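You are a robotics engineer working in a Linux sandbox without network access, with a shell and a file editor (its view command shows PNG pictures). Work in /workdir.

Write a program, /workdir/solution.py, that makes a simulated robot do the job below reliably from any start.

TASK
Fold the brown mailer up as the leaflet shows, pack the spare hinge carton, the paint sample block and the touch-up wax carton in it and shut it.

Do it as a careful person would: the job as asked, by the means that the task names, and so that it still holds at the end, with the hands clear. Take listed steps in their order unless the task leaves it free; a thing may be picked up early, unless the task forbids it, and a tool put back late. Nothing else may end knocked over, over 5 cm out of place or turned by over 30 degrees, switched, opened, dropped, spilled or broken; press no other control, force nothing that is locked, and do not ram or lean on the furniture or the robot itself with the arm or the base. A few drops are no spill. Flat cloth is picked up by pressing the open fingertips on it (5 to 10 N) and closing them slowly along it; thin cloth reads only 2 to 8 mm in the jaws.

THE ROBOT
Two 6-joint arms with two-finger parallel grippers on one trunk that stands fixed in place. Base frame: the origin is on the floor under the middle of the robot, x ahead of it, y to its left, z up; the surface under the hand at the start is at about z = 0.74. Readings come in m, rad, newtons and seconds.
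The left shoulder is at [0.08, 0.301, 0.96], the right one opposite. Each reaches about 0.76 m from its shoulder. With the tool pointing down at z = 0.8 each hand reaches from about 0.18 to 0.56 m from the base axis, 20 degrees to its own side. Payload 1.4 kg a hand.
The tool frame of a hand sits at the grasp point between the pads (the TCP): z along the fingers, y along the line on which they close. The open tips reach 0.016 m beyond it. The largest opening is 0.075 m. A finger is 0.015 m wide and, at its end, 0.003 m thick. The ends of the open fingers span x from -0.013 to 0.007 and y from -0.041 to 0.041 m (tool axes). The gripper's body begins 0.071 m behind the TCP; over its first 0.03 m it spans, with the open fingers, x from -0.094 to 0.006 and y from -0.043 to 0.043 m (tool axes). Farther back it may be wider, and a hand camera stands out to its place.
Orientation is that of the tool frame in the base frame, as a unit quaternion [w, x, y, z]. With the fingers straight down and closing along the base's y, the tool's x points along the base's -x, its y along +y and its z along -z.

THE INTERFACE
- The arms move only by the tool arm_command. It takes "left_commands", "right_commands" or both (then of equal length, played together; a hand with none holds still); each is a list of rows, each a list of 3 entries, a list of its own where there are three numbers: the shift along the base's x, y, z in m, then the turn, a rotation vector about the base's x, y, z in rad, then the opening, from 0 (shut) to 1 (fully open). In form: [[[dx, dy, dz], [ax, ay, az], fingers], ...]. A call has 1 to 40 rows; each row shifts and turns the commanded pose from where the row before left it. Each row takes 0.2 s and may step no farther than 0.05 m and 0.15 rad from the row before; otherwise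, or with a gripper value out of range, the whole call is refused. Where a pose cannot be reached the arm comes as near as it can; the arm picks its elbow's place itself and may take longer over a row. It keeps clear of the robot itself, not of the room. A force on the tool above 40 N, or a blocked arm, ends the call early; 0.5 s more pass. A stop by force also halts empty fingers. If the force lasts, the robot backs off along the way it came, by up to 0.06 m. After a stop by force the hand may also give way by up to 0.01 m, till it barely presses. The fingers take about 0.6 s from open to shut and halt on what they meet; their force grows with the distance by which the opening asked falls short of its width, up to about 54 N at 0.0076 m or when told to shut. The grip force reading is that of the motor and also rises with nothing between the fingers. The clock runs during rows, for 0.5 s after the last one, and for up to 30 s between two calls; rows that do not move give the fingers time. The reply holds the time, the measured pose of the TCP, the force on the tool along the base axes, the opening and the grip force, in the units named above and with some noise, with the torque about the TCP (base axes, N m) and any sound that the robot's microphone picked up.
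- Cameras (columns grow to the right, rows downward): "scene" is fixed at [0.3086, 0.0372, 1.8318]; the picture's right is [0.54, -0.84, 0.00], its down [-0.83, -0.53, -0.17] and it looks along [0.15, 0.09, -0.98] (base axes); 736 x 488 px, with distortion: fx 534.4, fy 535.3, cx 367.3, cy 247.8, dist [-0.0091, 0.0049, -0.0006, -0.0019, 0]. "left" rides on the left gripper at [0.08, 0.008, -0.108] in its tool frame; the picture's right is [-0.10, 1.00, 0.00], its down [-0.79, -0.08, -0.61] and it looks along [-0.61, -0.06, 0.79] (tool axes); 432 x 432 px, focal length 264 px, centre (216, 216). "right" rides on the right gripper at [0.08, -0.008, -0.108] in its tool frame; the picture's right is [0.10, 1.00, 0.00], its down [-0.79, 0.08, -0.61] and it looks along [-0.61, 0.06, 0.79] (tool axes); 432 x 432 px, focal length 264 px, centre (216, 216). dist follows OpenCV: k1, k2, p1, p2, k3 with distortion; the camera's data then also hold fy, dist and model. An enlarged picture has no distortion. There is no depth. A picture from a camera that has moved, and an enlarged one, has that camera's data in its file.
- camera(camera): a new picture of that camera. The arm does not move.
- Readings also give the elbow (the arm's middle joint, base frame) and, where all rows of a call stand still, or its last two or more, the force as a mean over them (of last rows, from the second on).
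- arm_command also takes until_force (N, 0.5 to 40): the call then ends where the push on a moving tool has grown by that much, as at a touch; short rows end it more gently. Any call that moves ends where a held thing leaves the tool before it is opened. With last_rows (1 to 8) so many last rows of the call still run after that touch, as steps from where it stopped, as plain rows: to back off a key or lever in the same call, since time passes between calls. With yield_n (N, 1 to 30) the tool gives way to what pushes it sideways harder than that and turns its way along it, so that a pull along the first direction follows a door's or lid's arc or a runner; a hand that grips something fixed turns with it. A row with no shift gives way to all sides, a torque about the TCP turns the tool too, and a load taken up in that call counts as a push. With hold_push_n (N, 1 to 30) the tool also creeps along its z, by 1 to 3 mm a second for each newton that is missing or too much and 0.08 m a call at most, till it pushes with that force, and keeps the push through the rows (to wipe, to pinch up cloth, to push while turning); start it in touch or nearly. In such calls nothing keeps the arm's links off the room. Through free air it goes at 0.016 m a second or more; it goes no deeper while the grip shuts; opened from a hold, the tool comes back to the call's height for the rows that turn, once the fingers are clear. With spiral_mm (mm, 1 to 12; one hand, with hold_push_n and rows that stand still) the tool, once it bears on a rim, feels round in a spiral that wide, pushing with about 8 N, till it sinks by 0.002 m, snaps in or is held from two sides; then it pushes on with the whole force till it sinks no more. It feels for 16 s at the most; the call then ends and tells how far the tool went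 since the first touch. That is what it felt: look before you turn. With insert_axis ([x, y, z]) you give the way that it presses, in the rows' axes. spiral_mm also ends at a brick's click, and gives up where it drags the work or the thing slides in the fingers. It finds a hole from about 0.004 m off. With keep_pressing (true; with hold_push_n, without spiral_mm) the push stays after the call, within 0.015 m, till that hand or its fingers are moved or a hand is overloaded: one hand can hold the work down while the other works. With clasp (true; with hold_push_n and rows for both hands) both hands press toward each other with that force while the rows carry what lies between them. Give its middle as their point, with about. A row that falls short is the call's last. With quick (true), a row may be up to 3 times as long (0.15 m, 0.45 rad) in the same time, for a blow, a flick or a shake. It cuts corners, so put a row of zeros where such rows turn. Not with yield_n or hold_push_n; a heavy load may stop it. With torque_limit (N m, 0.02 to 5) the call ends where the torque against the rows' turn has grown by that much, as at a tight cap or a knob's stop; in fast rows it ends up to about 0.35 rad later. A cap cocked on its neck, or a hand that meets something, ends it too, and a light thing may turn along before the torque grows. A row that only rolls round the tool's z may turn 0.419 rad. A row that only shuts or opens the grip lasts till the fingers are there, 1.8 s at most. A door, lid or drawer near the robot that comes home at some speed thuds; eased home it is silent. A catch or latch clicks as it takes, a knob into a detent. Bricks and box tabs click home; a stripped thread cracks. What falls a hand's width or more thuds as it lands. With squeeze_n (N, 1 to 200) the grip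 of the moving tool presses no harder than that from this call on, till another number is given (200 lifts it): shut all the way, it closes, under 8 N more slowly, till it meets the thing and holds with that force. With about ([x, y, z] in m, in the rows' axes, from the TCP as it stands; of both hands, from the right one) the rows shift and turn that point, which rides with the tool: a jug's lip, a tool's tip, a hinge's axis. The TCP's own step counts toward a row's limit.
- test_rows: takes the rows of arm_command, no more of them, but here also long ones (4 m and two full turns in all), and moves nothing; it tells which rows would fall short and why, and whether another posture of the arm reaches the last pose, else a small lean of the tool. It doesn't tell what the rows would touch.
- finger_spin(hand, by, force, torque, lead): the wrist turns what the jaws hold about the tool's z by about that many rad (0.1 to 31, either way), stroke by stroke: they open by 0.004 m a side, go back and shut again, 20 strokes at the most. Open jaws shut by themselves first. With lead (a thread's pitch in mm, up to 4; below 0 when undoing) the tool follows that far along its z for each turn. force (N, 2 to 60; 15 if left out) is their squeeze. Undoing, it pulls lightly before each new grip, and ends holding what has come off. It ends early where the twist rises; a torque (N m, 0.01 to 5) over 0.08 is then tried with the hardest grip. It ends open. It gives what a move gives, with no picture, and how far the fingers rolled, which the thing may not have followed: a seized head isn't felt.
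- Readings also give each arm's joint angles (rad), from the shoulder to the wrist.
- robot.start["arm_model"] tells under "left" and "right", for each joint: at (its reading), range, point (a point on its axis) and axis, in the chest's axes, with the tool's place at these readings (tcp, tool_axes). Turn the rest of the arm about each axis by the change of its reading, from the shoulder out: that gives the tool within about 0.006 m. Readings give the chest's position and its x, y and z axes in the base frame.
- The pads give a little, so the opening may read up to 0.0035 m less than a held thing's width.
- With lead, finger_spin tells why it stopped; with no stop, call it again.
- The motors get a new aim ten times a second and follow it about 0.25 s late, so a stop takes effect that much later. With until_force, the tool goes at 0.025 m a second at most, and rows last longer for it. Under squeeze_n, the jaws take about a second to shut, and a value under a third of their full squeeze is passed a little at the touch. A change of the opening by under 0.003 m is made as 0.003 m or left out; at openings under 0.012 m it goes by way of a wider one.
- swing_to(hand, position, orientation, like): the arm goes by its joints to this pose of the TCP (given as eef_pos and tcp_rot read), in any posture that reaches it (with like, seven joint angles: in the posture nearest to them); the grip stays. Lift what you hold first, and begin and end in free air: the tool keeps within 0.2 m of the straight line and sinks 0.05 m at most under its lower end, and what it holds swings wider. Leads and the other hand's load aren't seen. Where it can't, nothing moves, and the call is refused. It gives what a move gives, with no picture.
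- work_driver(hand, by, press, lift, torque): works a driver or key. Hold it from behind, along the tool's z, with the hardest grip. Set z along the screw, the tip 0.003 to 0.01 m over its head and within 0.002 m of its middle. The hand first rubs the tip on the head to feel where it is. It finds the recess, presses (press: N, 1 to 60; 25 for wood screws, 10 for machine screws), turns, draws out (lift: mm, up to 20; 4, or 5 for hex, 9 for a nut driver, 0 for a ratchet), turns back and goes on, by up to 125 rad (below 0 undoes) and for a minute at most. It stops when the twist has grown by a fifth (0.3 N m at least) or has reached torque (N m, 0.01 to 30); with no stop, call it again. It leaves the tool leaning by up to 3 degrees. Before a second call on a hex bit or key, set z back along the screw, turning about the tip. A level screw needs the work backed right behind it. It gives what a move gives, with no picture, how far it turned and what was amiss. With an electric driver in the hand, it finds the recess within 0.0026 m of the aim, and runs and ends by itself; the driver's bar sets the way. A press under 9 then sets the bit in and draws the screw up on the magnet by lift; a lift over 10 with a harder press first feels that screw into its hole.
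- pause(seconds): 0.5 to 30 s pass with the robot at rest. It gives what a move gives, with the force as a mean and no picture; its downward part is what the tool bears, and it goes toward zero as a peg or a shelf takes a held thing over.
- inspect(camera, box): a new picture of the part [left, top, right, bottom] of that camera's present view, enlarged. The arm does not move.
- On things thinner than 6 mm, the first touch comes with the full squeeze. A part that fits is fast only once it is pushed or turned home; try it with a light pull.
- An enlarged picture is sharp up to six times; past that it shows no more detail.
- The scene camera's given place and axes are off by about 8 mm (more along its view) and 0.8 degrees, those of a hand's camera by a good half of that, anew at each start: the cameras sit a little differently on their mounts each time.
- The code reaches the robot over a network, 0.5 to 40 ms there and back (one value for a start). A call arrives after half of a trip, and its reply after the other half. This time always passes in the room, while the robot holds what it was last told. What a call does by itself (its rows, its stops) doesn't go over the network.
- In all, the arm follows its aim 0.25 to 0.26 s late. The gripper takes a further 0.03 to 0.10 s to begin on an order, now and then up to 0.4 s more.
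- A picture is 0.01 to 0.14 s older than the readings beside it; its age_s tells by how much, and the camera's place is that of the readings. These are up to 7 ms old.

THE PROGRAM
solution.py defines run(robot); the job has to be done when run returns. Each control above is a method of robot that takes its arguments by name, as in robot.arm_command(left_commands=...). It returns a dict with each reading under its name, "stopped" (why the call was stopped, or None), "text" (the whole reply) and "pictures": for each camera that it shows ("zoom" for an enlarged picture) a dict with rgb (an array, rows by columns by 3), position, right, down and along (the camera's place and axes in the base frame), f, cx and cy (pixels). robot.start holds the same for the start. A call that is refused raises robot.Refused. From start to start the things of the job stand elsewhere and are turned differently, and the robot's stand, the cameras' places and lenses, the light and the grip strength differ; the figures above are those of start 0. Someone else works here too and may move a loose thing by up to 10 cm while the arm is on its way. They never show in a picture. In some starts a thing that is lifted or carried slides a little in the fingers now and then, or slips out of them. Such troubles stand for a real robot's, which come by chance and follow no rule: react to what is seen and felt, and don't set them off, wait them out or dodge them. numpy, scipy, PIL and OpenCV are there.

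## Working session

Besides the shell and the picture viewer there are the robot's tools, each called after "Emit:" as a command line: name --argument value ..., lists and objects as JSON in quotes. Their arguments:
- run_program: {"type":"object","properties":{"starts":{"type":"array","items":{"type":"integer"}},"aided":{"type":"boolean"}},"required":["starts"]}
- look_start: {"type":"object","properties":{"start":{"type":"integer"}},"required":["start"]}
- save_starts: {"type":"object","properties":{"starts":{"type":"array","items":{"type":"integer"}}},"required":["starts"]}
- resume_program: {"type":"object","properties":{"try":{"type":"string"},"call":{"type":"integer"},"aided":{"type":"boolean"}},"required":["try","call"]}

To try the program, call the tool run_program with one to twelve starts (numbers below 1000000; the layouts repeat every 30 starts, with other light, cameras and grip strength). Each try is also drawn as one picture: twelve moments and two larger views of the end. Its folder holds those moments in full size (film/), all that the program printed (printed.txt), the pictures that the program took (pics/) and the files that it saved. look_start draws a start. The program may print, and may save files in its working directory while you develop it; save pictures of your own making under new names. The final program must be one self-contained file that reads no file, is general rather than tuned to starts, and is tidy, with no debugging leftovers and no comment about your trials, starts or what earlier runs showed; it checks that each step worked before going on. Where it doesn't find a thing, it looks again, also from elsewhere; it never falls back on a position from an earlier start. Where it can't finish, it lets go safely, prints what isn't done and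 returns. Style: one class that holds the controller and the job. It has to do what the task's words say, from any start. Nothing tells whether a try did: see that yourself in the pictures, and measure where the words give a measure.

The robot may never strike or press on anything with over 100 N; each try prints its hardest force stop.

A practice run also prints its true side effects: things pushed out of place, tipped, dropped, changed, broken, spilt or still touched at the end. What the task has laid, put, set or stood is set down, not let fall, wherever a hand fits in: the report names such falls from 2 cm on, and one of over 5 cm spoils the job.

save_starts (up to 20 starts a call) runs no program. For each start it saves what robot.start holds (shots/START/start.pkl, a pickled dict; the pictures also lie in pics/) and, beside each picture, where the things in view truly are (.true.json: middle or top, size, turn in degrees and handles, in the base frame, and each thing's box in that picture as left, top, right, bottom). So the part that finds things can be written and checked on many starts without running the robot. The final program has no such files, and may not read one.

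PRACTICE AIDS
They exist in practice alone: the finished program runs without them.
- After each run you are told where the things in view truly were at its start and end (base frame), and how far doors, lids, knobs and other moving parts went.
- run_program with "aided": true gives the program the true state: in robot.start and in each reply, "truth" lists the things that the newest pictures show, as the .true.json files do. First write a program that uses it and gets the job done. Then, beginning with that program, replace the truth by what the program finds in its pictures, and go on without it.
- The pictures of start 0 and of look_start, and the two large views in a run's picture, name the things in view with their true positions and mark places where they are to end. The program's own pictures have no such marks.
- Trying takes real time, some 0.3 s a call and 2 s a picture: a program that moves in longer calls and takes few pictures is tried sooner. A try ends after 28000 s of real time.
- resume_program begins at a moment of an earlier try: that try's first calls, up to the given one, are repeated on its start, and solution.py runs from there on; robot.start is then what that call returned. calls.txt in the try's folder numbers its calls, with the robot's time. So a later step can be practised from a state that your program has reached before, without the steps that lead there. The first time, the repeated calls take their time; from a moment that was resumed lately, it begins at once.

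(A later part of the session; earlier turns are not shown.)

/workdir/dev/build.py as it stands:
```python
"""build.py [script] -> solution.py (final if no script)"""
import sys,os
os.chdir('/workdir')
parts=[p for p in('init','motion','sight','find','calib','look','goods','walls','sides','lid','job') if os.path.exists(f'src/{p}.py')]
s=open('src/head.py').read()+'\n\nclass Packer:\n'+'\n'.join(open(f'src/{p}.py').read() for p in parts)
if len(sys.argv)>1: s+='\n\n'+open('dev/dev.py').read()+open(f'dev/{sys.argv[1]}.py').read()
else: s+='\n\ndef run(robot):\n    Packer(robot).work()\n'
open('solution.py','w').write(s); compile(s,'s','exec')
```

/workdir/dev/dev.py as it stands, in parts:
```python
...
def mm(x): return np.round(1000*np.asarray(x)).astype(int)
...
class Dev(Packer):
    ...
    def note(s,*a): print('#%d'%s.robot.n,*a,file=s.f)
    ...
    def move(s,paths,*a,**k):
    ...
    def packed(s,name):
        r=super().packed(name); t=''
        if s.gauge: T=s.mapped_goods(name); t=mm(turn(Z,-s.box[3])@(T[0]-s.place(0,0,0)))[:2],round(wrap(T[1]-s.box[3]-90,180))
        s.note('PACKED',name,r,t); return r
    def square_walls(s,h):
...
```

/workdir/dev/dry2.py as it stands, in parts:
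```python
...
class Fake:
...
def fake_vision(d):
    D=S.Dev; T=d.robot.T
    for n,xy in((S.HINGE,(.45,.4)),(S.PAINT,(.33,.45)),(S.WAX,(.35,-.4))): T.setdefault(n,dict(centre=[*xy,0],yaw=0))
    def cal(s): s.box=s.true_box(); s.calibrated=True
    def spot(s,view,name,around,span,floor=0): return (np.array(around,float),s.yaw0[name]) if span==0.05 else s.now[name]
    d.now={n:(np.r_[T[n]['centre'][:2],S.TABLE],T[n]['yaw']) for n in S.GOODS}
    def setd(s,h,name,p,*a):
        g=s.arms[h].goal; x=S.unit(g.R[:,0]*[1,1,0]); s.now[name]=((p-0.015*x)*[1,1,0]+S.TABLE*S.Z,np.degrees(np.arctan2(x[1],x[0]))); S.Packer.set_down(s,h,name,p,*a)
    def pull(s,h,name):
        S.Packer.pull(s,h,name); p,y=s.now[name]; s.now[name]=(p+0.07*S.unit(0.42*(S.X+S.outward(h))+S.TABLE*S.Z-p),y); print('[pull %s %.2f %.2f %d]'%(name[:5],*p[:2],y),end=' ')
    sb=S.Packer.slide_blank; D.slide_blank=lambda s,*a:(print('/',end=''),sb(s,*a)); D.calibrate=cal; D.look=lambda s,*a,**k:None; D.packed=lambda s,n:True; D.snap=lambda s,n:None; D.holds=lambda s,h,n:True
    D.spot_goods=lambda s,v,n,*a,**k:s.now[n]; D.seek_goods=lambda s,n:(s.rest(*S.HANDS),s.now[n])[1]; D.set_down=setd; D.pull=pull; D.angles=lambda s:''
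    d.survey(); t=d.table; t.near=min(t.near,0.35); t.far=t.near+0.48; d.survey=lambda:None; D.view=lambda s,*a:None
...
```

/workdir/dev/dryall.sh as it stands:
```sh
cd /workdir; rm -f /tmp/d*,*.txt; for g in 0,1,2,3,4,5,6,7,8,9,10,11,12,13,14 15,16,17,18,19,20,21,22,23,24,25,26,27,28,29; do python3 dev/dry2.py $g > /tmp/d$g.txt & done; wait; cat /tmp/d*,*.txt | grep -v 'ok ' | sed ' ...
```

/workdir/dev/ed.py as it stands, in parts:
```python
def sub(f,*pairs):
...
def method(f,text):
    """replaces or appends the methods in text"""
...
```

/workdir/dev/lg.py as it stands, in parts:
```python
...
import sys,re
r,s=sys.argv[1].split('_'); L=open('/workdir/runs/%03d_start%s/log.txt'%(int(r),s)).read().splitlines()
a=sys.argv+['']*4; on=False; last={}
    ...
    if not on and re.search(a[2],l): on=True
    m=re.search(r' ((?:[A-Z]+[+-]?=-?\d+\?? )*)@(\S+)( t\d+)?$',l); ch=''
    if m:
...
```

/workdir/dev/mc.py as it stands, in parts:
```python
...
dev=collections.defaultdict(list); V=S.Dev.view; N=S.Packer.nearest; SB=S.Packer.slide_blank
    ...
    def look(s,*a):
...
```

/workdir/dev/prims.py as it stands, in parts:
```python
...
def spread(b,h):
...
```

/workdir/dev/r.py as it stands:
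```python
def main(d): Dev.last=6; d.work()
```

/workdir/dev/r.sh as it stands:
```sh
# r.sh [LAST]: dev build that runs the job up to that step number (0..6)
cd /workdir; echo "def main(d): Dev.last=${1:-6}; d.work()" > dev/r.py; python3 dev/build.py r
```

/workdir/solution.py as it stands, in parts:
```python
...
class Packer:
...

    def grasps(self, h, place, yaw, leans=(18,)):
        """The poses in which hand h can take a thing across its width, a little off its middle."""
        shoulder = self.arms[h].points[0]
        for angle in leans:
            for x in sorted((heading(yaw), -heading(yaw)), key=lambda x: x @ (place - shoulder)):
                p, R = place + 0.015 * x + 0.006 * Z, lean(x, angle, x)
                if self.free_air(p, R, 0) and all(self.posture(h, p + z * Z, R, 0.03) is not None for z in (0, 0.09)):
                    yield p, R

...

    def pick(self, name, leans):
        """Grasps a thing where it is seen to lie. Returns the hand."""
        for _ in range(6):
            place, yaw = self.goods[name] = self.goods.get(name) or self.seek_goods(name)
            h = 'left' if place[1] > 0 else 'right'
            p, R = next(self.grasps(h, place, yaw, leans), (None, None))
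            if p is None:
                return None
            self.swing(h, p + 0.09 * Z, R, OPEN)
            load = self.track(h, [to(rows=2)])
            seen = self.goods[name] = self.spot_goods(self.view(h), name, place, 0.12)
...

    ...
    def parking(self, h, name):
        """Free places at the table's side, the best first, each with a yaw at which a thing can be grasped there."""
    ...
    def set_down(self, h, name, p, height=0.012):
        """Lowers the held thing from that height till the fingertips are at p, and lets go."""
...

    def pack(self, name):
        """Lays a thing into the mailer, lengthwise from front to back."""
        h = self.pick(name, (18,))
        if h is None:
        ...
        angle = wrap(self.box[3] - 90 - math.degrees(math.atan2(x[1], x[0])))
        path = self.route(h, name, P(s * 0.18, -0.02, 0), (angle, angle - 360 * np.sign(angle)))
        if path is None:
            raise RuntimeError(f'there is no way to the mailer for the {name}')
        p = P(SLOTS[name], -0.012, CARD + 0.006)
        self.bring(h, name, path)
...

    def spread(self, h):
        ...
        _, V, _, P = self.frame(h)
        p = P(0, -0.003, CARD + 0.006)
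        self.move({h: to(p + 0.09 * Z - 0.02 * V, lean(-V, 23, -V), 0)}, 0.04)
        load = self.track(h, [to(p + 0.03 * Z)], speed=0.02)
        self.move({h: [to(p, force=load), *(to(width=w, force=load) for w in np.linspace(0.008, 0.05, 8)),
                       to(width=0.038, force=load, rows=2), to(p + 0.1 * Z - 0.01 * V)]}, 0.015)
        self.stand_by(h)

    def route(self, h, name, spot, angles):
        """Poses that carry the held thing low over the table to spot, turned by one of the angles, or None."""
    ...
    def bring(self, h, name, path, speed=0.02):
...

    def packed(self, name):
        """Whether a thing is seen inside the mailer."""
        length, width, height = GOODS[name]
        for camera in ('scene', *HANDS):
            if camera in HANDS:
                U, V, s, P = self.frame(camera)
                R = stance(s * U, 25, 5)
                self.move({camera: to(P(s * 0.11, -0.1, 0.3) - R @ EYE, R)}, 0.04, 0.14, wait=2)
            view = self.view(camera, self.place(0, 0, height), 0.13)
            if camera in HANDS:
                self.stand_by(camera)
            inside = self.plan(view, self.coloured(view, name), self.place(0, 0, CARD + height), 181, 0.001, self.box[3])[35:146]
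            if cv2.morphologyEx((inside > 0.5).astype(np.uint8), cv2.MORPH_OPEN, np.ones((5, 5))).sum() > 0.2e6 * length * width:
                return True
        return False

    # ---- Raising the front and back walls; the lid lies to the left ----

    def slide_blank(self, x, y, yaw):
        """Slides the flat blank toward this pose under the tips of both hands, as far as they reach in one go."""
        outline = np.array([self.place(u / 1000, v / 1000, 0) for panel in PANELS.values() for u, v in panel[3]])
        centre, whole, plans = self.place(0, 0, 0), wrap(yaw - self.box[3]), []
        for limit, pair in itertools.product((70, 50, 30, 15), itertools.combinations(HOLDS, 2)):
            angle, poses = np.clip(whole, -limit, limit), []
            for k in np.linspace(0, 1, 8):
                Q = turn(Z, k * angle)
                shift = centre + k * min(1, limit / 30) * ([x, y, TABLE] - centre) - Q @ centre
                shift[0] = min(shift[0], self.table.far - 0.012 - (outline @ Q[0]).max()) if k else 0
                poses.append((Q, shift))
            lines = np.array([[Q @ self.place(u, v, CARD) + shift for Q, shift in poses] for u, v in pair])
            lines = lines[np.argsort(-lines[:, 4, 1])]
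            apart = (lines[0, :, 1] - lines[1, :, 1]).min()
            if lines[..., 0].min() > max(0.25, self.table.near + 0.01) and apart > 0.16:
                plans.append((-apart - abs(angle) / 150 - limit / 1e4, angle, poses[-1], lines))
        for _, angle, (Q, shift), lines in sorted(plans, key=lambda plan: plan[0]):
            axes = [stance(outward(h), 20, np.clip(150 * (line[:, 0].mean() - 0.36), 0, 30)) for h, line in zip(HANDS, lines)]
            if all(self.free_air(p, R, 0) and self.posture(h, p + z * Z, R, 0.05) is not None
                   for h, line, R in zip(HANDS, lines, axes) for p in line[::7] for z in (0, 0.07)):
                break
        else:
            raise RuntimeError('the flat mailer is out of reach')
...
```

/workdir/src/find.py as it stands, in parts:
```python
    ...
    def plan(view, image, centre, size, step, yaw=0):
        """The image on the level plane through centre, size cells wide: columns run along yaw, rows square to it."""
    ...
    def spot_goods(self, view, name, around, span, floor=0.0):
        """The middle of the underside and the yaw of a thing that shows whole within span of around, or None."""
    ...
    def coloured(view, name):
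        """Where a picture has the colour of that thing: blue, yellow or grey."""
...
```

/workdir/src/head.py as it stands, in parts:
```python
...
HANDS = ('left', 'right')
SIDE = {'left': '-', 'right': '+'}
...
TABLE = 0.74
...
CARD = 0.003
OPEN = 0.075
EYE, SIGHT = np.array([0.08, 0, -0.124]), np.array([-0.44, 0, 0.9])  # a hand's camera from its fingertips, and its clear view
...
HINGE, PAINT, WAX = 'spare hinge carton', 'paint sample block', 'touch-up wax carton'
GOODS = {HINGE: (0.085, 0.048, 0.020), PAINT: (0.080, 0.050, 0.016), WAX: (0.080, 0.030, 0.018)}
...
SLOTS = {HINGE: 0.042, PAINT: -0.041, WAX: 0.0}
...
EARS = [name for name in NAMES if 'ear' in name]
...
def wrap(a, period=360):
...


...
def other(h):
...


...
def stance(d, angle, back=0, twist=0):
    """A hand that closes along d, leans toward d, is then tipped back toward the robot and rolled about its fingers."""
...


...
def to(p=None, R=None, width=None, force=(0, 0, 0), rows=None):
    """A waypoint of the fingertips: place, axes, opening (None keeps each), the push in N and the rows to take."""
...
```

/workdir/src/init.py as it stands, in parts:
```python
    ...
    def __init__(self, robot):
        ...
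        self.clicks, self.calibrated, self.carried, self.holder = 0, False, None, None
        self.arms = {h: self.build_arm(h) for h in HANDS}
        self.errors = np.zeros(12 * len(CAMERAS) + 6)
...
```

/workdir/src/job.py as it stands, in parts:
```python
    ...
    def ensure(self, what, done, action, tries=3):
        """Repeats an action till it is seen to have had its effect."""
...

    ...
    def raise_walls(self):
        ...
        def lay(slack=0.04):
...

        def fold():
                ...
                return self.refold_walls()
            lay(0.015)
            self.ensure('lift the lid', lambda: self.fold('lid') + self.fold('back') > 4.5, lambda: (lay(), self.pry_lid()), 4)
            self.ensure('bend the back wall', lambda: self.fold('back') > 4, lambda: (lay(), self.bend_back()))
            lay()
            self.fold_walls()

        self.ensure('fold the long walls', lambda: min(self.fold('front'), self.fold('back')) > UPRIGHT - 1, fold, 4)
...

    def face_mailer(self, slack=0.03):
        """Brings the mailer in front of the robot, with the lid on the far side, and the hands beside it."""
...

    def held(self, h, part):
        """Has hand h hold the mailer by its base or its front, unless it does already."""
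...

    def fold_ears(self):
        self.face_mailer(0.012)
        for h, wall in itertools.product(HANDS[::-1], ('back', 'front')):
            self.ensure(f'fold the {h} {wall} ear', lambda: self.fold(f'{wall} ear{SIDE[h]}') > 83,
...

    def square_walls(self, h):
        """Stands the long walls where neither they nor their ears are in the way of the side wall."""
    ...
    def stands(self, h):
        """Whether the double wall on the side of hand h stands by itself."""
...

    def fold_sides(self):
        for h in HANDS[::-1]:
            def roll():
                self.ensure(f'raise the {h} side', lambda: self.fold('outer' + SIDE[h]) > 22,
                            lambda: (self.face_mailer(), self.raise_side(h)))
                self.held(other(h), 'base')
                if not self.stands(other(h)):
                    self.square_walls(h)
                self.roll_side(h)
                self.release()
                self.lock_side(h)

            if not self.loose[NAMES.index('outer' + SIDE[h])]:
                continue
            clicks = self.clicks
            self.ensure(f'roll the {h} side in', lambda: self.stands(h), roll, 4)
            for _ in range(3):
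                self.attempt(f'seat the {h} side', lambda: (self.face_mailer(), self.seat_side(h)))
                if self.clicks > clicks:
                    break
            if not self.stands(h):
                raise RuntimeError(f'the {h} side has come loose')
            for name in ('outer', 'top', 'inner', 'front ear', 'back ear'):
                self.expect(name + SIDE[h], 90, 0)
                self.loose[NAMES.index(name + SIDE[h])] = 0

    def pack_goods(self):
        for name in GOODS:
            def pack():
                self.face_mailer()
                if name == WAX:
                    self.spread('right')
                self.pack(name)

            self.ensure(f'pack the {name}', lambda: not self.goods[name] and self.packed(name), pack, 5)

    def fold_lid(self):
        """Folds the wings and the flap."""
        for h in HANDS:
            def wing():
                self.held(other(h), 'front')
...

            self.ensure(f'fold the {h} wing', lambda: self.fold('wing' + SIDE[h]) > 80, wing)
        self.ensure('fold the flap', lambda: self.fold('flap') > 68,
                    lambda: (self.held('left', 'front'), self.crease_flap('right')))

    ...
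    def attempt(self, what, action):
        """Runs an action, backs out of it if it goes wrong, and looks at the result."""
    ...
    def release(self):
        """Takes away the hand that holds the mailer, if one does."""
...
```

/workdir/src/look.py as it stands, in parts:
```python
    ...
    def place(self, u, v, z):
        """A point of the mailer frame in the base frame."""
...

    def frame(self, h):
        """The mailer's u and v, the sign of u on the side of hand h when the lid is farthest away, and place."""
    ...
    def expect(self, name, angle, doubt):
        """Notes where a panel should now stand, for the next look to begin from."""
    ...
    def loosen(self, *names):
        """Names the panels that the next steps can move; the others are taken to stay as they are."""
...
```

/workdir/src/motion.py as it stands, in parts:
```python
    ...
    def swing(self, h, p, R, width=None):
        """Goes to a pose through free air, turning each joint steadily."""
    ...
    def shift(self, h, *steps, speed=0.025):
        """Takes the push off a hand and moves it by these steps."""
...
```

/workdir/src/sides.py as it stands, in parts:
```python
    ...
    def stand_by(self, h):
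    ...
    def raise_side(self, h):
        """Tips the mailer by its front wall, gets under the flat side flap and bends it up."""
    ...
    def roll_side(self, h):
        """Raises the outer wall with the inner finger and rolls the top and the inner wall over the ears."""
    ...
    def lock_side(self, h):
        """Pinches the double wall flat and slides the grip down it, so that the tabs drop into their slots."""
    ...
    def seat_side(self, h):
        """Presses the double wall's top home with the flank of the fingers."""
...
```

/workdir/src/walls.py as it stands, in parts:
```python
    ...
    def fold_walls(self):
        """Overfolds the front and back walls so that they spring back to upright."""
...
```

```bash
cd /workdir; cat > /tmp/e.py <<'EOF'
import sys; sys.path.insert(0,'dev')
from ed import *
sub('init',"        self.arms = {h:","        self.locked = {}\n        self.arms = {h:")
sub('job',"            lay(0.015)\n            self.ensure('lift","            lay(0.015)\n            self.loosen('front', 'back', 'lid')\n            self.ensure('lift",
"self.face_mailer(0.012)\n","self.loosen('front', 'back', 'lid', *EARS)\n        self.face_mailer(0.012)\n","slack=0.03)","slack=0.02)",
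"            lay()\n            self.fold_walls()","            lay()\n            self.loosen('front', 'back', 'lid', *EARS)\n            self.fold_walls()")
method('job','''
    def fold_sides(self):
        """Rolls the side walls in. A side is done when its tabs have clicked and it is seen to stand."""
        for h in (h for h in HANDS[::-1] if h not in self.locked):
            free = ['front', 'back', 'lid', 'outer' + SIDE[h], 'front ear' + SIDE[h], 'back ear' + SIDE[h]]
            clicks = max(self.locked.values(), default=0)

            def roll():
                self.loosen(*free, *(name + SIDE[h] for name in ('top', 'inner') if self.fold(name + SIDE[h])))
                self.ensure(f'raise the {h} side', lambda: self.fold('outer' + SIDE[h]) > 22,
                            lambda: (self.face_mailer(), self.raise_side(h)))
                self.held(other(h), 'base')
                if not self.locked:
                    self.square_walls(h)
                self.loosen(*free, 'top' + SIDE[h], 'inner' + SIDE[h])
                self.roll_side(h)
                self.release()
                self.lock_side(h)
                if self.clicks > clicks:
                    self.doubt[6:] = self.doubt[6:].clip(0, 3)
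                for _ in range(2):
                    self.look()
                    if self.stands(h):
                        self.seat_side(h)
                    if self.clicks > clicks + 1:
                        break

            self.ensure(f'roll the {h} side in', lambda: self.clicks > clicks and self.stands(h), roll, 4)
            self.locked[h] = self.clicks
            for name in ('outer', 'top', 'inner', 'front ear', 'back ear'):
                self.expect(name + SIDE[h], 90, 0)
        self.expect('front', 90, 0)
        self.expect('back', 90.5, 0)

    def pack_goods(self):
        def gap():
            hinge, paint = self.packed(HINGE), self.packed(PAINT)
            return hinge[0] - paint[1] if hinge and paint else 0

        self.loosen('lid')
        for name in GOODS:
            if name == WAX and gap() < 0.04:
                self.attempt('make room', lambda: (self.face_mailer(), self.spread('right')))
            self.ensure(f'pack the {name}', lambda: not self.goods[name] and self.packed(name),
                        lambda: (self.face_mailer(), self.pack(name)), 5)
''')
sub('job',"""            self.ensure(f'fold the {h} wing',""","""            self.loosen('lid', 'wing' + SIDE[h])
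            self.ensure(f'fold the {h} wing',""","        self.ensure('fold the flap'","        self.loosen('lid', 'flap', 'wing-', 'wing+')\n        self.ensure('fold the flap'")
method('goods','''
    def packed(self, name):
        """The least and the greatest u of a thing that is seen inside the mailer, or None."""
        length, width, height = GOODS[name]
        for camera in ('scene', *HANDS):
            if camera in HANDS:
                U, _, s, P = self.frame(camera)
                R = stance(s * U, 25, 5)
                self.swing(camera, P(s * 0.11, -0.1, 0.3) - R @ EYE, R)
            view = self.view(camera, self.place(0, 0, height), 0.13)
            if camera in HANDS:
                self.stand_by(camera)
            colour = self.coloured(view, name) * (name != WAX or view.shade > np.median(view.shade) - 0.15)
            inside = self.plan(view, colour, self.place(0, 0, CARD + height), 191, 0.001, self.box[3])[40:151] > 0.5
            for step, size in ((cv2.MORPH_CLOSE, 7), (cv2.MORPH_OPEN, 9)):
                inside = cv2.morphologyEx(inside.astype(np.uint8), step, np.ones((size, size)))
            if inside.sum() > 0.25e6 * length * width:
                return tuple(np.flatnonzero(inside.sum(0) > 10)[[0, -1]] / 1000 - 0.095)
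        return None

    def park(self, name):
        """Sets a thing aside, or drags it to where it can be grasped."""
        h = self.pick(name, (18, 8, 28, 0, 36, -10), 2)
        if not (h and self.set_aside(h, name)):
            self.pull('left' if self.goods[name][0][1] > 0 else 'right', name)

    def set_aside(self, h, name):
        """Carries the held thing to the table's side; lets go of it and returns False if there is no way."""
        for spot, yaw in self.parking(h, name):
            angle = wrap(yaw - self.goods[name][1], 180)
            path = self.route(h, name, spot, (angle, angle - 180 * np.sign(angle)))
            if path:
                self.bring(h, name, path)
                self.set_down(h, name, np.r_[path[-1].p[:2], TABLE + 0.006])
                self.shift(h, 0.08 * Z)
                self.goods[name] = self.spot_goods(self.view(h), name, spot, 0.05)
                return True
        self.move({h: [to(width=OPEN, rows=4), to(self.arms[h].goal.p + 0.09 * Z)]})
        return False
''')
sub('goods',"def grasps(self, h, place, yaw, leans=(18,)):","def grasps(self, h, place, yaw, leans=(18,), ways=1):",
"key=lambda x: x @ (place - shoulder)):","key=lambda x: x @ (place - shoulder))[:ways]:",
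"def pick(self, name, leans):","def pick(self, name, leans=(18,), ways=1):","self.grasps(h, place, yaw, leans), (None","self.grasps(h, place, yaw, leans, ways), (None","self.pick(name, (18,))","self.pick(name)",
"""        path = self.route(h, name, P(s * 0.18, -0.02, 0), (angle, angle - 360 * np.sign(angle)))
        if path is None:
            raise RuntimeError(f'there is no way to the mailer for the {name}')
        p = P(SLOTS[name], -0.012, CARD + 0.006)""","""        path = self.route(h, name, np.maximum(P(s * 0.21, -0.01, 0), [0.405, -1, 0]), (angle, angle - 360 * np.sign(angle)))
        if path is None:
            return self.set_aside(h, name)
        p = P(SLOTS[name], -0.011, CARD + 0.006)""",
"p = P(0, -0.003, CARD + 0.006)","p = P(0.001, -0.003, CARD + 0.006)","np.linspace(0.008, 0.05, 8)","np.linspace(0.008, 0.042, 7)","to(width=0.038, force=load, rows=2)","to(width=0.032, force=load, rows=2)")
sub('dev/dry2.py',"D.packed=lambda s,n:True","D.packed=lambda s,n:(0,0); D.clicks=property(lambda s:s.robot.r.rows,lambda s,v:None)")
sub('dev/dev.py',"s.note('PACKED',name,r,t)","s.note('PACKED',name,r and mm(r),t)")
EOF
python3 /tmp/e.py; sh dev/r.sh
(python3 dev/mc.py 0-20 > /tmp/m1.txt & python3 dev/mc.py 20-40 > /tmp/m2.txt; wait); cat /tmp/m1.txt /tmp/m2.txt | sed 's/\[pull[^]]*\]//g'; grep -n "click" src/job.py | head -3
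```

```text
        flatten_wing:1510 r 1/20 [3]
120:        """Rolls the side walls in. A side is done when its tabs have clicked and it is seen to stand."""
123:            clicks = max(self.locked.values(), default=0)
136:                if self.clicks > clicks:
```

```bash
cd /workdir; sed -i "s/if name == WAX and gap() < 0.04:/if name == WAX and self.goods[WAX] and gap() < 0.04:/" src/job.py; sh dev/r.sh
cat > dev/sum.py <<'EOF'
"""sum.py RUN: one block per start: troubles, big look errors, end state"""
import sys,glob,re
for D in sorted(glob.glob('/workdir/runs/%03d_start*'%int(sys.argv[1])),key=lambda s:int(s.split('start')[1])):
    if len(sys.argv)>2 and D.split('start')[1] not in sys.argv[2].split(','): continue
    L=open(D+'/log.txt').read().splitlines(); print('==',D.split('/')[-1]); tries={}; last=None; out=[]
    for l in L:
        w=l.split()
        if len(w)<2: continue
        if w[1]=='TRY': k=' '.join(w[2:]); tries[k]=tries.get(k,0)+1
        elif w[1] in('TROUBLE','SETBACK') or w[1]=='STOP' and 'held thing' not in l and 'force on' not in l: out.append(l[:110]+' '+w[-1][:60])
        elif w[1].startswith('LOOK'):
            a=l.split('|')[0].split(); x,y,yaw=map(float,re.split('[,/]',a[5])); seen=l.split('|')[1]
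            bad=[e for e in a[6:] if abs(int(re.search(r':(-?\d+)',e)[1])-int(re.search(r'\((-?\d+)',e)[1]))>(2.5 if e[1]=='W' else 16 if e[0] in 'TI' else 7) and not re.search(re.escape(e.split(':')[0])+r'=-?\d+\?',seen)]
            if bad or max(abs(x),abs(y))>4 or abs(yaw)>1.6 or int(a[3][1:])<70: out.append(' '.join(a[:4]+[a[5]]+bad))
        elif w[1]=='SQUARED': out.append(' '.join(w[1:]))
        elif w[1]=='PACKED': last=dict(last or {},**{w[2]:re.sub(r'[ ]+',' ',l.split('carton' if 'carton' in l else 'block')[1]).replace('array','')})
        elif w[1]=='END': out.append(l.replace('?',''))
    print(' ; '.join(out[:14]+out[14:][-1:])); print('  again:',{k:v for k,v in tries.items() if v>(2 if 'turn' in k else 1)},*(last or {}).values())
EOF
python3 dev/sum.py 121 2
```

```text
== 121_start2
SQUARED 88.1 88.3 [87.8 88.5] ; #641 END FW=89 BW=91 L=91 TF=89 FE-=90 BE-=90 W-=93 O-=90 T-=93 I-=86 FE+=90 BE+=90 W+=95 O+=90 T+=93 I+=86 @420,8/-86
  again: {'lay the blank straight': 4}  True (([44, 1]), 0)  True (([-40, 1]), -1)  True (([0, 2]), 1)
```

Emit:
run_program --starts '[3,4,7,9,10,11,12,13]' --aided true

```text
start 3: the program ran to its end; ended at 1151 s after 649 calls; force stops 0; side effects: none; picture: runs/122_start3/film.png
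truly, at the start (base frame, m): brown mailer middle [0.428, -0.028, 0.741], turned -24.0 degrees; spare hinge carton middle [0.576, 0.367, 0.75], turned 3.0 degrees; brown mailer inside top [0.429, -0.024, 0.743], turned -24.0 degrees; paint sample block middle [0.341, 0.324, 0.748], turned -26.0 degrees; touch-up wax carton middle [0.352, -0.255, 0.749], turned -93.0 degrees; brown mailer left front ear middle [0.274, -0.061, 0.741], turned to -0.0 degrees (shut 90.0, open 0.0); brown mailer front wall middle [0.39, -0.114, 0.741], turned to 0.0 degrees (shut 90.0, open 0.0); brown mailer left outer wall middle [0.304, 0.027, 0.741], turned to -0.0 degrees (shut 90.0, open 0.0); brown mailer left wall top middle [0.271, 0.042, 0.741], turned to 0.0 degrees (shut 90.0, open 0.0); brown mailer left inner wall middle [0.239, 0.057, 0.741], turned to -0.0 degrees (shut 90.0, open 0.0); brown mailer right front ear middle [0.506, -0.165, 0.741], turned to -0.0 degrees (shut 90.0, open 0.0); brown mailer left back ear middle [0.349, 0.109, 0.741], turned to 0.0 degrees (shut 90.0, open 0.0); brown mailer back wall middle [0.466, 0.058, 0.741], turned to -0.0 degrees (shut 90.0, open 0.0); brown mailer right outer wall middle [0.552, -0.084, 0.741], turned to 0.0 degrees (shut 90.0, open 0.0); brown mailer right wall top middle [0.585, -0.098, 0.741], turned to 0.0 degrees (shut 90.0, open 0.0); brown mailer right back ear middle [0.582, 0.004, 0.741], turned to 0.0 degrees (shut 90.0, open 0.0)
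truly, at the end (base frame, m): brown mailer middle [0.382, -0.001, 0.741], turned -88.0 degrees
truly, parts that move: brown mailer left front ear turns from 90 (shut) to 0 (open) degrees: -0 at the start, -50.5 to 172 on the way, 89.5 at the end; brown mailer front wall turns from 90 (shut) to 0 (open) degrees: 0 at the start, 0 to 154.7 on the way, 89.2 at the end; brown mailer left outer wall turns from 90 (shut) to 0 (open) degrees: -0 at the start, -0 to 90.4 on the way, 89.6 at the end; brown mailer left wall top turns from 90 (shut) to 0 (open) degrees: 0 at the start, 0 to 99.4 on the way, 92.9 at the end; brown mailer left inner wall turns from 90 (shut) to 0 (open) degrees: -0 at the start, -0 to 108.2 on the way, 86.4 at the end; brown mailer right front ear turns from 90 (shut) to 0 (open) degrees: -0 at the start, -50.5 to 172 on the way, 89.5 at the end; brown mailer left back ear turns from 90 (shut) to 0 (open) degrees: 0 at the start, -61.2 to 157.5 on the way, 89.6 at the end; brown mailer back wall turns from 90 (shut) to 0 (open) degrees: -0 at the start, -0 to 157 on the way, 91.2 at the end
The mailer is folded, packed and shut.

start 4: the program ran to its end; ended at 1312 s after 739 calls; force stops 1, the hardest at 40 N; side effects: none; picture: runs/122_start4/film.png
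truly, at the start (base frame, m): brown mailer middle [0.491, 0.058, 0.741], turned -170.0 degrees; spare hinge carton middle [0.385, 0.325, 0.75], turned -156.0 degrees; brown mailer inside top [0.492, 0.054, 0.743], turned -170.0 degrees; paint sample block middle [0.643, 0.283, 0.748], turned 97.0 degrees; touch-up wax carton middle [0.383, -0.293, 0.749], turned -115.0 degrees; brown mailer right inner wall middle [0.287, 0.024, 0.741], turned to -0.0 degrees (shut 90.0, open 0.0); brown mailer right wall top middle [0.321, 0.03, 0.741], turned to -0.0 degrees (shut 90.0, open 0.0); brown mailer right back ear middle [0.381, -0.054, 0.741], turned to 0.0 degrees (shut 90.0, open 0.0); brown mailer right outer wall middle [0.357, 0.036, 0.741], turned to -0.0 degrees (shut 90.0, open 0.0); brown mailer right lid wing middle [0.407, -0.146, 0.741], turned to 0.0 degrees (shut 90.0, open 0.0); brown mailer right front ear middle [0.35, 0.129, 0.741], turned to -0.0 degrees (shut 90.0, open 0.0); brown mailer back wall middle [0.507, -0.034, 0.741], turned to -0.0 degrees (shut 90.0, open 0.0); brown mailer front wall middle [0.475, 0.151, 0.741], turned to 0.0 degrees (shut 90.0, open 0.0); brown mailer lid middle [0.522, -0.126, 0.741], turned to -0.0 degrees (shut 90.0, open 0.0); brown mailer tuck flap middle [0.537, -0.213, 0.741], turned to -0.0 degrees (shut 90.0, open 0.0); brown mailer left back ear middle [0.632, -0.012, 0.741], turned to 0.0 degrees (shut 90.0, open 0.0)
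truly, at the end (base frame, m): brown mailer middle [0.413, -0.012, 0.741], turned -92.0 degrees
truly, parts that move: brown mailer right inner wall turns from 90 (shut) to 0 (open) degrees: -0 at the start, -0 to 107.6 on the way, 86.5 at the end; brown mailer right wall top turns from 90 (shut) to 0 (open) degrees: -0 at the start, -0 to 99.3 on the way, 92.8 at the end; brown mailer right back ear turns from 90 (shut) to 0 (open) degrees: 0 at the start, -43.3 to 158.1 on the way, 89.5 at the end; brown mailer right outer wall turns from 90 (shut) to 0 (open) degrees: -0 at the start, -0 to 90.4 on the way, 89.6 at the end; brown mailer right lid wing turns from 90 (shut) to 0 (open) degrees: 0 at the start, -1 to 172 on the way, 93.2 at the end; brown mailer right front ear turns from 90 (shut) to 0 (open) degrees: -0 at the start, -70.4 to 172 on the way, 89.5 at the end; brown mailer back wall turns from 90 (shut) to 0 (open) degrees: -0 at the start, -0 to 151.9 on the way, 91.2 at the end; brown mailer front wall turns from 90 (shut) to 0 (open) degrees: 0 at the start, 0 to 160.4 on the way, 89.2 at the end
Trying to lay the blank straight: stopped in row 15 (left hand): the force on the tool passed its limit at 40 N (the readings are from after the stop); the commanded pose is now the measured one
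Trying to pack the paint sample block: the paint sample block slipped out
The mailer is folded, packed and shut.

start 7: the program ran to its end; ended at 790 s after 486 calls; force stops 0; side effects: none; picture: runs/122_start7/film.png
truly, at the start (base frame, m): brown mailer middle [0.407, -0.081, 0.741], turned 144.0 degrees; spare hinge carton middle [0.469, 0.294, 0.75], turned 81.0 degrees; brown mailer inside top [0.405, -0.084, 0.743], turned 144.0 degrees; paint sample block middle [0.297, 0.293, 0.748], turned 91.0 degrees; touch-up wax carton middle [0.405, -0.455, 0.749], turned -51.0 degrees; brown mailer right front ear middle [0.36, 0.07, 0.741], turned to -0.0 degrees (shut 90.0, open 0.0); brown mailer right wall top middle [0.269, 0.021, 0.741], turned to 0.0 degrees (shut 90.0, open 0.0); brown mailer right inner wall middle [0.24, 0.042, 0.741], turned to 0.0 degrees (shut 90.0, open 0.0); brown mailer right outer wall middle [0.298, 0.0, 0.741], turned to 0.0 degrees (shut 90.0, open 0.0); brown mailer front wall middle [0.463, -0.005, 0.741], turned to 0.0 degrees (shut 90.0, open 0.0); brown mailer right back ear middle [0.25, -0.08, 0.741], turned to 0.0 degrees (shut 90.0, open 0.0); brown mailer right lid wing middle [0.202, -0.162, 0.741], turned to 0.0 degrees (shut 90.0, open 0.0); brown mailer back wall middle [0.351, -0.156, 0.741], turned to -0.0 degrees (shut 90.0, open 0.0); brown mailer lid middle [0.296, -0.231, 0.741], turned to -0.0 degrees (shut 90.0, open 0.0); brown mailer tuck flap middle [0.244, -0.302, 0.741], turned to -0.0 degrees (shut 90.0, open 0.0); brown mailer left lid wing middle [0.389, -0.3, 0.741], turned to 0.0 degrees (shut 90.0, open 0.0)
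truly, at the end (base frame, m): brown mailer middle [0.407, -0.081, 0.741], turned 144.0 degrees; spare hinge carton middle [0.469, 0.294, 0.75], turned 81.0 degrees; brown mailer inside top [0.405, -0.084, 0.743], turned 144.0 degrees; paint sample block middle [0.297, 0.293, 0.748], turned 91.0 degrees; touch-up wax carton middle [0.405, -0.455, 0.749], turned -51.0 degrees; brown mailer tuck flap middle [0.244, -0.302, 0.741], turned to -0.0 degrees (shut 90.0, open 0.0); brown mailer left lid wing middle [0.389, -0.3, 0.741], turned to 0.0 degrees (shut 90.0, open 0.0); brown mailer lid middle [0.296, -0.231, 0.741], turned to -0.0 degrees (shut 90.0, open 0.0); brown mailer right lid wing middle [0.202, -0.162, 0.741], turned to 0.0 degrees (shut 90.0, open 0.0)
truly, parts that move: brown mailer right front ear turns from 90 (shut) to 0 (open) degrees: -0 at the start, -0 to -0 on the way, -0 at the end; brown mailer right wall top turns from 90 (shut) to 0 (open) degrees: 0 at the start, 0 to 0 on the way, 0 at the end; brown mailer right inner wall turns from 90 (shut) to 0 (open) degrees: 0 at the start, 0 to 0 on the way, 0 at the end; brown mailer right outer wall turns from 90 (shut) to 0 (open) degrees: 0 at the start, 0 to 0 on the way, 0 at the end; brown mailer front wall turns from 90 (shut) to 0 (open) degrees: 0 at the start, 0 to 0 on the way, 0 at the end; brown mailer right back ear turns from 90 (shut) to 0 (open) degrees: 0 at the start, 0 to 0 on the way, 0 at the end; brown mailer right lid wing turns from 90 (shut) to 0 (open) degrees: 0 at the start, 0 to 0 on the way, 0 at the end; brown mailer back wall turns from 90 (shut) to 0 (open) degrees: -0 at the start, -0 to -0 on the way, -0 at the end
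Trying to find the mailer: it found no way there; nothing moved
Trying to find the mailer: it found no way there; nothing moved
Trying to find the mailer: it found no way there; nothing moved
Setback at getting ready: could not find the mailer
Trying to find the mailer: it found no way there; nothing moved
Trying to find the mailer: it found no way there; nothing moved
Trying to find the mailer: it found no way there; nothing moved
Setback at getting ready: could not find the mailer
Setback at getting ready: row 1 (row 1: the arm would meet the robot's body; short by 0.004 m and 0.017 rad)
Not done: getting ready, the long walls, the ears, the side walls, packing, the wings and the flap, shutting the lid

start 9: the program ran to its end; ended at 1488 s after 812 calls; force stops 0; side effects: none; picture: runs/122_start9/film.png
truly, at the start (base frame, m): brown mailer middle [0.385, 0.07, 0.741], turned -84.0 degrees; spare hinge carton middle [0.523, 0.486, 0.75], turned -99.0 degrees; brown mailer inside top [0.389, 0.07, 0.743], turned -84.0 degrees; paint sample block middle [0.467, 0.355, 0.748], turned -151.0 degrees; touch-up wax carton middle [0.415, -0.246, 0.749], turned -19.0 degrees; brown mailer right front ear middle [0.305, -0.066, 0.741], turned to -0.0 degrees (shut 90.0, open 0.0); brown mailer front wall middle [0.292, 0.061, 0.741], turned to 0.0 degrees (shut 90.0, open 0.0); brown mailer right outer wall middle [0.398, -0.066, 0.741], turned to 0.0 degrees (shut 90.0, open 0.0); brown mailer right wall top middle [0.402, -0.101, 0.741], turned to 0.0 degrees (shut 90.0, open 0.0); brown mailer right inner wall middle [0.405, -0.136, 0.741], turned to 0.0 degrees (shut 90.0, open 0.0); brown mailer right back ear middle [0.49,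 -0.048, 0.741], turned to 0.0 degrees (shut 90.0, open 0.0); brown mailer left front ear middle [0.28, 0.188, 0.741], turned to -0.0 degrees (shut 90.0, open 0.0); brown mailer back wall middle [0.479, 0.079, 0.741], turned to -0.0 degrees (shut 90.0, open 0.0); brown mailer left outer wall middle [0.372, 0.205, 0.741], turned to 0.0 degrees (shut 90.0, open 0.0); brown mailer left wall top middle [0.368, 0.241, 0.741], turned to 0.0 degrees (shut 90.0, open 0.0); brown mailer left back ear middle [0.465, 0.206, 0.741], turned to 0.0 degrees (shut 90.0, open 0.0)
truly, at the end (base frame, m): spare hinge carton middle [0.452, -0.044, 0.753], turned -177.0 degrees; touch-up wax carton middle [0.443, 0.002, 0.752], turned 0.0 degrees
truly, parts that move: brown mailer right front ear turns from 90 (shut) to 0 (open) degrees: -0 at the start, -43.6 to 172 on the way, 89.5 at the end; brown mailer front wall turns from 90 (shut) to 0 (open) degrees: 0 at the start, 0 to 152.3 on the way, 89.7 at the end; brown mailer right outer wall turns from 90 (shut) to 0 (open) degrees: 0 at the start, 0 to 90.4 on the way, 89.6 at the end; brown mailer right wall top turns from 90 (shut) to 0 (open) degrees: 0 at the start, 0 to 99.3 on the way, 92.8 at the end; brown mailer right inner wall turns from 90 (shut) to 0 (open) degrees: 0 at the start, 0 to 104.3 on the way, 86.5 at the end; brown mailer right back ear turns from 90 (shut) to 0 (open) degrees: 0 at the start, -52.3 to 164.6 on the way, 89.6 at the end; brown mailer left front ear turns from 90 (shut) to 0 (open) degrees: -0 at the start, -43.6 to 172 on the way, 89.5 at the end; brown mailer back wall turns from 90 (shut) to 0 (open) degrees: -0 at the start, -0 to 154.6 on the way, 90.8 at the end
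Setback at shutting the lid: could not shut the lid
Trying to shut the lid: the right hand is blocked
The mailer is folded, packed and shut.

start 10: the program ran to its end; ended at 1212 s after 698 calls; force stops 1, the hardest at 40 N; side effects: none; picture: runs/122_start10/film.png
truly, at the start (base frame, m): brown mailer middle [0.474, -0.067, 0.741], turned 48.0 degrees; spare hinge carton middle [0.442, 0.368, 0.75], turned 16.0 degrees; brown mailer inside top [0.471, -0.065, 0.743], turned 48.0 degrees; paint sample block middle [0.332, 0.293, 0.748], turned -112.0 degrees; touch-up wax carton middle [0.333, -0.43, 0.749], turned 69.0 degrees; brown mailer left outer wall middle [0.384, -0.169, 0.741], turned to 0.0 degrees (shut 90.0, open 0.0); brown mailer left wall top middle [0.36, -0.196, 0.741], turned to 0.0 degrees (shut 90.0, open 0.0); brown mailer left inner wall middle [0.336, -0.222, 0.741], turned to 0.0 degrees (shut 90.0, open 0.0); brown mailer left back ear middle [0.32, -0.101, 0.741], turned to 0.0 degrees (shut 90.0, open 0.0); brown mailer left front ear middle [0.459, -0.224, 0.741], turned to -0.0 degrees (shut 90.0, open 0.0); brown mailer tuck flap middle [0.269, 0.116, 0.741], turned to -0.0 degrees (shut 90.0, open 0.0); brown mailer lid middle [0.335, 0.057, 0.741], turned to -0.0 degrees (shut 90.0, open 0.0); brown mailer back wall middle [0.404, -0.005, 0.741], turned to -0.0 degrees (shut 90.0, open 0.0); brown mailer left lid wing middle [0.257, -0.029, 0.741], turned to 0.0 degrees (shut 90.0, open 0.0); brown mailer right lid wing middle [0.412, 0.144, 0.741], turned to 0.0 degrees (shut 90.0, open 0.0); brown mailer front wall middle [0.544, -0.13, 0.741], turned to 0.0 degrees (shut 90.0, open 0.0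)
truly, at the end (base frame, m): brown mailer middle [0.414, -0.009, 0.741], turned -88.0 degrees
truly, parts that move: brown mailer left outer wall turns from 90 (shut) to 0 (open) degrees: 0 at the start, 0 to 90.4 on the way, 89.6 at the end; brown mailer left wall top turns from 90 (shut) to 0 (open) degrees: 0 at the start, 0 to 99.6 on the way, 93.1 at the end; brown mailer left inner wall turns from 90 (shut) to 0 (open) degrees: 0 at the start, 0 to 100.5 on the way, 86.3 at the end; brown mailer left back ear turns from 90 (shut) to 0 (open) degrees: 0 at the start, -57.9 to 156.7 on the way, 89.5 at the end; brown mailer left front ear turns from 90 (shut) to 0 (open) degrees: -0 at the start, -47.4 to 172 on the way, 89.5 at the end; brown mailer tuck flap turns from 90 (shut) to 0 (open) degrees: -0 at the start, -0 to 139.6 on the way, 88.6 at the end; brown mailer lid turns from 90 (shut) to 0 (open) degrees: -0 at the start, -48.3 to 91.1 on the way, 91 at the end; brown mailer back wall turns from 90 (shut) to 0 (open) degrees: -0 at the start, -0 to 156.1 on the way, 91.2 at the end
Trying to raise the right side: stopped in row 10 (right hand): the force on the tool passed its limit at 40 N (the readings are from after the stop); the commanded pose is now the measured one
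Trying to pack the paint sample block: the paint sample block slipped out
The mailer is folded, packed and shut.

start 11: the program ran to its end; ended at 1155 s after 670 calls; force stops 0; side effects: none; picture: runs/122_start11/film.png
truly, at the start (base frame, m): brown mailer middle [0.336, -0.181, 0.741], turned -28.0 degrees; spare hinge carton middle [0.509, 0.265, 0.75], turned -149.0 degrees; brown mailer inside top [0.337, -0.178, 0.743], turned -28.0 degrees; paint sample block middle [0.324, 0.186, 0.748], turned -30.0 degrees; touch-up wax carton middle [0.433, -0.402, 0.749], turned -137.0 degrees; brown mailer left lid wing middle [0.32, 0.039, 0.741], turned to 0.0 degrees (shut 90.0, open 0.0); brown mailer left back ear middle [0.266, -0.04, 0.741], turned to 0.0 degrees (shut 90.0, open 0.0); brown mailer front wall middle [0.292, -0.264, 0.741], turned to 0.0 degrees (shut 90.0, open 0.0); brown mailer right front ear middle [0.405, -0.322, 0.741], turned to -0.0 degrees (shut 90.0, open 0.0); brown mailer right outer wall middle [0.456, -0.244, 0.741], turned to 0.0 degrees (shut 90.0, open 0.0); brown mailer back wall middle [0.379, -0.098, 0.741], turned to -0.0 degrees (shut 90.0, open 0.0); brown mailer lid middle [0.422, -0.016, 0.741], turned to -0.0 degrees (shut 90.0, open 0.0); brown mailer left front ear middle [0.18, -0.204, 0.741], turned to -0.0 degrees (shut 90.0, open 0.0); brown mailer left outer wall middle [0.215, -0.118, 0.741], turned to 0.0 degrees (shut 90.0, open 0.0); brown mailer left wall top middle [0.184, -0.101, 0.741], turned to 0.0 degrees (shut 90.0, open 0.0); brown mailer left inner wall middle [0.152, -0.085, 0.741], turned to 0.0 degrees (shut 90.0, open 0.0)
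truly, at the end (base frame, m): brown mailer middle [0.41, -0.012, 0.741], turned -91.0 degrees
truly, parts that move: brown mailer left lid wing turns from 90 (shut) to 0 (open) degrees: 0 at the start, -0.4 to 172 on the way, 92.8 at the end; brown mailer left back ear turns from 90 (shut) to 0 (open) degrees: 0 at the start, -40.5 to 158.4 on the way, 89.6 at the end; brown mailer front wall turns from 90 (shut) to 0 (open) degrees: 0 at the start, 0 to 152.6 on the way, 89.2 at the end; brown mailer right front ear turns from 90 (shut) to 0 (open) degrees: -0 at the start, -28.2 to 172 on the way, 89.5 at the end; brown mailer right outer wall turns from 90 (shut) to 0 (open) degrees: 0 at the start, 0 to 90.4 on the way, 89.6 at the end; brown mailer back wall turns from 90 (shut) to 0 (open) degrees: -0 at the start, -0 to 151.2 on the way, 91.2 at the end; brown mailer lid turns from 90 (shut) to 0 (open) degrees: -0 at the start, -49.1 to 91.1 on the way, 91 at the end; brown mailer left front ear turns from 90 (shut) to 0 (open) degrees: -0 at the start, -45.5 to 172 on the way, 89.5 at the end
The mailer is folded, packed and shut.

start 12: the program ran to its end; ended at 2401 s after 1162 calls; force stops 0; side effects: none; picture: runs/122_start12/film.png
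truly, at the start (base frame, m): brown mailer middle [0.413, -0.112, 0.741], turned 86.0 degrees; spare hinge carton middle [0.498, 0.259, 0.75], turned 44.0 degrees; brown mailer inside top [0.409, -0.112, 0.743], turned 86.0 degrees; paint sample block middle [0.342, 0.338, 0.748], turned -49.0 degrees; touch-up wax carton middle [0.313, -0.421, 0.749], turned 60.0 degrees; brown mailer back wall middle [0.319, -0.106, 0.741], turned to -0.0 degrees (shut 90.0, open 0.0); brown mailer lid middle [0.227, -0.099, 0.741], turned to -0.0 degrees (shut 90.0, open 0.0); brown mailer right back ear middle [0.329, 0.021, 0.741], turned to 0.0 degrees (shut 90.0, open 0.0); brown mailer left back ear middle [0.311, -0.233, 0.741], turned to 0.0 degrees (shut 90.0, open 0.0); brown mailer right inner wall middle [0.427, 0.094, 0.741], turned to 0.0 degrees (shut 90.0, open 0.0); brown mailer left lid wing middle [0.218, -0.215, 0.741], turned to 0.0 degrees (shut 90.0, open 0.0); brown mailer right lid wing middle [0.234, 0.017, 0.741], turned to 0.0 degrees (shut 90.0, open 0.0); brown mailer right wall top middle [0.425, 0.059, 0.741], turned to 0.0 degrees (shut 90.0, open 0.0); brown mailer right outer wall middle [0.422, 0.024, 0.741], turned to 0.0 degrees (shut 90.0, open 0.0); brown mailer left outer wall middle [0.403, -0.248, 0.741], turned to 0.0 degrees (shut 90.0, open 0.0); brown mailer tuck flap middle [0.138, -0.093, 0.741], turned to -0.0 degrees (shut 90.0, open 0.0)
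truly, at the end (base frame, m): spare hinge carton middle [0.395, 0.042, 0.753], turned -23.0 degrees; brown mailer inside top [0.41, 0.112, 0.743], turned -113.0 degrees; touch-up wax carton middle [0.401, 0.089, 0.752], turned -21.0 degrees
truly, parts that move: brown mailer back wall turns from 90 (shut) to 0 (open) degrees: -0 at the start, -0 to 151.1 on the way, 91.2 at the end; brown mailer lid turns from 90 (shut) to 0 (open) degrees: -0 at the start, -52.1 to 87.2 on the way, 54.8 at the end; brown mailer right back ear turns from 90 (shut) to 0 (open) degrees: 0 at the start, -39.9 to 162.4 on the way, 89.6 at the end; brown mailer left back ear turns from 90 (shut) to 0 (open) degrees: 0 at the start, -39.9 to 157.5 on the way, 89.5 at the end; brown mailer right inner wall turns from 90 (shut) to 0 (open) degrees: 0 at the start, 0 to 104.7 on the way, 89.5 at the end; brown mailer left lid wing turns from 90 (shut) to 0 (open) degrees: 0 at the start, -0.2 to 172 on the way, 92.6 at the end; brown mailer right lid wing turns from 90 (shut) to 0 (open) degrees: 0 at the start, -1.5 to 172 on the way, 88.8 at the end; brown mailer right wall top turns from 90 (shut) to 0 (open) degrees: 0 at the start, -0.1 to 99.3 on the way, 89.9 at the end
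Trying to shut the lid: the right hand is blocked
Trying to shut the lid: could not turn the mailer
Setback at shutting the lid: could not shut the lid
Trying to shut the lid: could not turn the mailer
Trying to shut the lid: could not turn the mailer
Trying to shut the lid: could not turn the mailer
Setback at shutting the lid: could not shut the lid
Trying to shut the lid: could not turn the mailer
Trying to shut the lid: could not turn the mailer
Trying to shut the lid: could not turn the mailer
Setback at shutting the lid: could not shut the lid
Not done: shutting the lid

start 13: the program ran to its end; ended at 1172 s after 652 calls; force stops 0; side effects: none; picture: runs/122_start13/film.png
truly, at the start (base frame, m): brown mailer middle [0.437, -0.04, 0.741], turned 119.0 degrees; spare hinge carton middle [0.34, 0.247, 0.75], turned -110.0 degrees; brown mailer inside top [0.433, -0.042, 0.743], turned 119.0 degrees; paint sample block middle [0.387, 0.448, 0.748], turned 128.0 degrees; touch-up wax carton middle [0.45, -0.312, 0.749], turned 73.0 degrees; brown mailer back wall middle [0.355, -0.086, 0.741], turned to -0.0 degrees (shut 90.0, open 0.0); brown mailer right inner wall middle [0.336, 0.141, 0.741], turned to 0.0 degrees (shut 90.0, open 0.0); brown mailer lid middle [0.274, -0.131, 0.741], turned to -0.0 degrees (shut 90.0, open 0.0); brown mailer right wall top middle [0.353, 0.11, 0.741], turned to 0.0 degrees (shut 90.0, open 0.0); brown mailer right outer wall middle [0.37, 0.079, 0.741], turned to 0.0 degrees (shut 90.0, open 0.0); brown mailer right lid wing middle [0.217, -0.03, 0.741], turned to 0.0 degrees (shut 90.0, open 0.0); brown mailer right front ear middle [0.455, 0.116, 0.741], turned to -0.0 degrees (shut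 90.0, open 0.0); brown mailer right back ear middle [0.294, 0.026, 0.741], turned to 0.0 degrees (shut 90.0, open 0.0); brown mailer left lid wing middle [0.331, -0.233, 0.741], turned to 0.0 degrees (shut 90.0, open 0.0); brown mailer tuck flap middle [0.197, -0.175, 0.741], turned to -0.0 degrees (shut 90.0, open 0.0); brown mailer left back ear middle [0.418, -0.197, 0.741], turned to 0.0 degrees (shut 90.0, open 0.0)
truly, at the end (base frame, m): 
truly, parts that move: brown mailer back wall turns from 90 (shut) to 0 (open) degrees: -0 at the start, -0 to 149.1 on the way, 91.2 at the end; brown mailer right inner wall turns from 90 (shut) to 0 (open) degrees: 0 at the start, 0 to 103.5 on the way, 86.4 at the end; brown mailer lid turns from 90 (shut) to 0 (open) degrees: -0 at the start, -50.4 to 91.1 on the way, 91 at the end; brown mailer right wall top turns from 90 (shut) to 0 (open) degrees: 0 at the start, 0 to 99.5 on the way, 92.9 at the end; brown mailer right outer wall turns from 90 (shut) to 0 (open) degrees: 0 at the start, 0 to 90.4 on the way, 89.6 at the end; brown mailer right lid wing turns from 90 (shut) to 0 (open) degrees: 0 at the start, -1.7 to 172 on the way, 93.8 at the end; brown mailer right front ear turns from 90 (shut) to 0 (open) degrees: -0 at the start, -72.8 to 172 on the way, 89.5 at the end; brown mailer right back ear turns from 90 (shut) to 0 (open) degrees: 0 at the start, -32 to 153.5 on the way, 89.6 at the end
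The mailer is folded, packed and shut.
```

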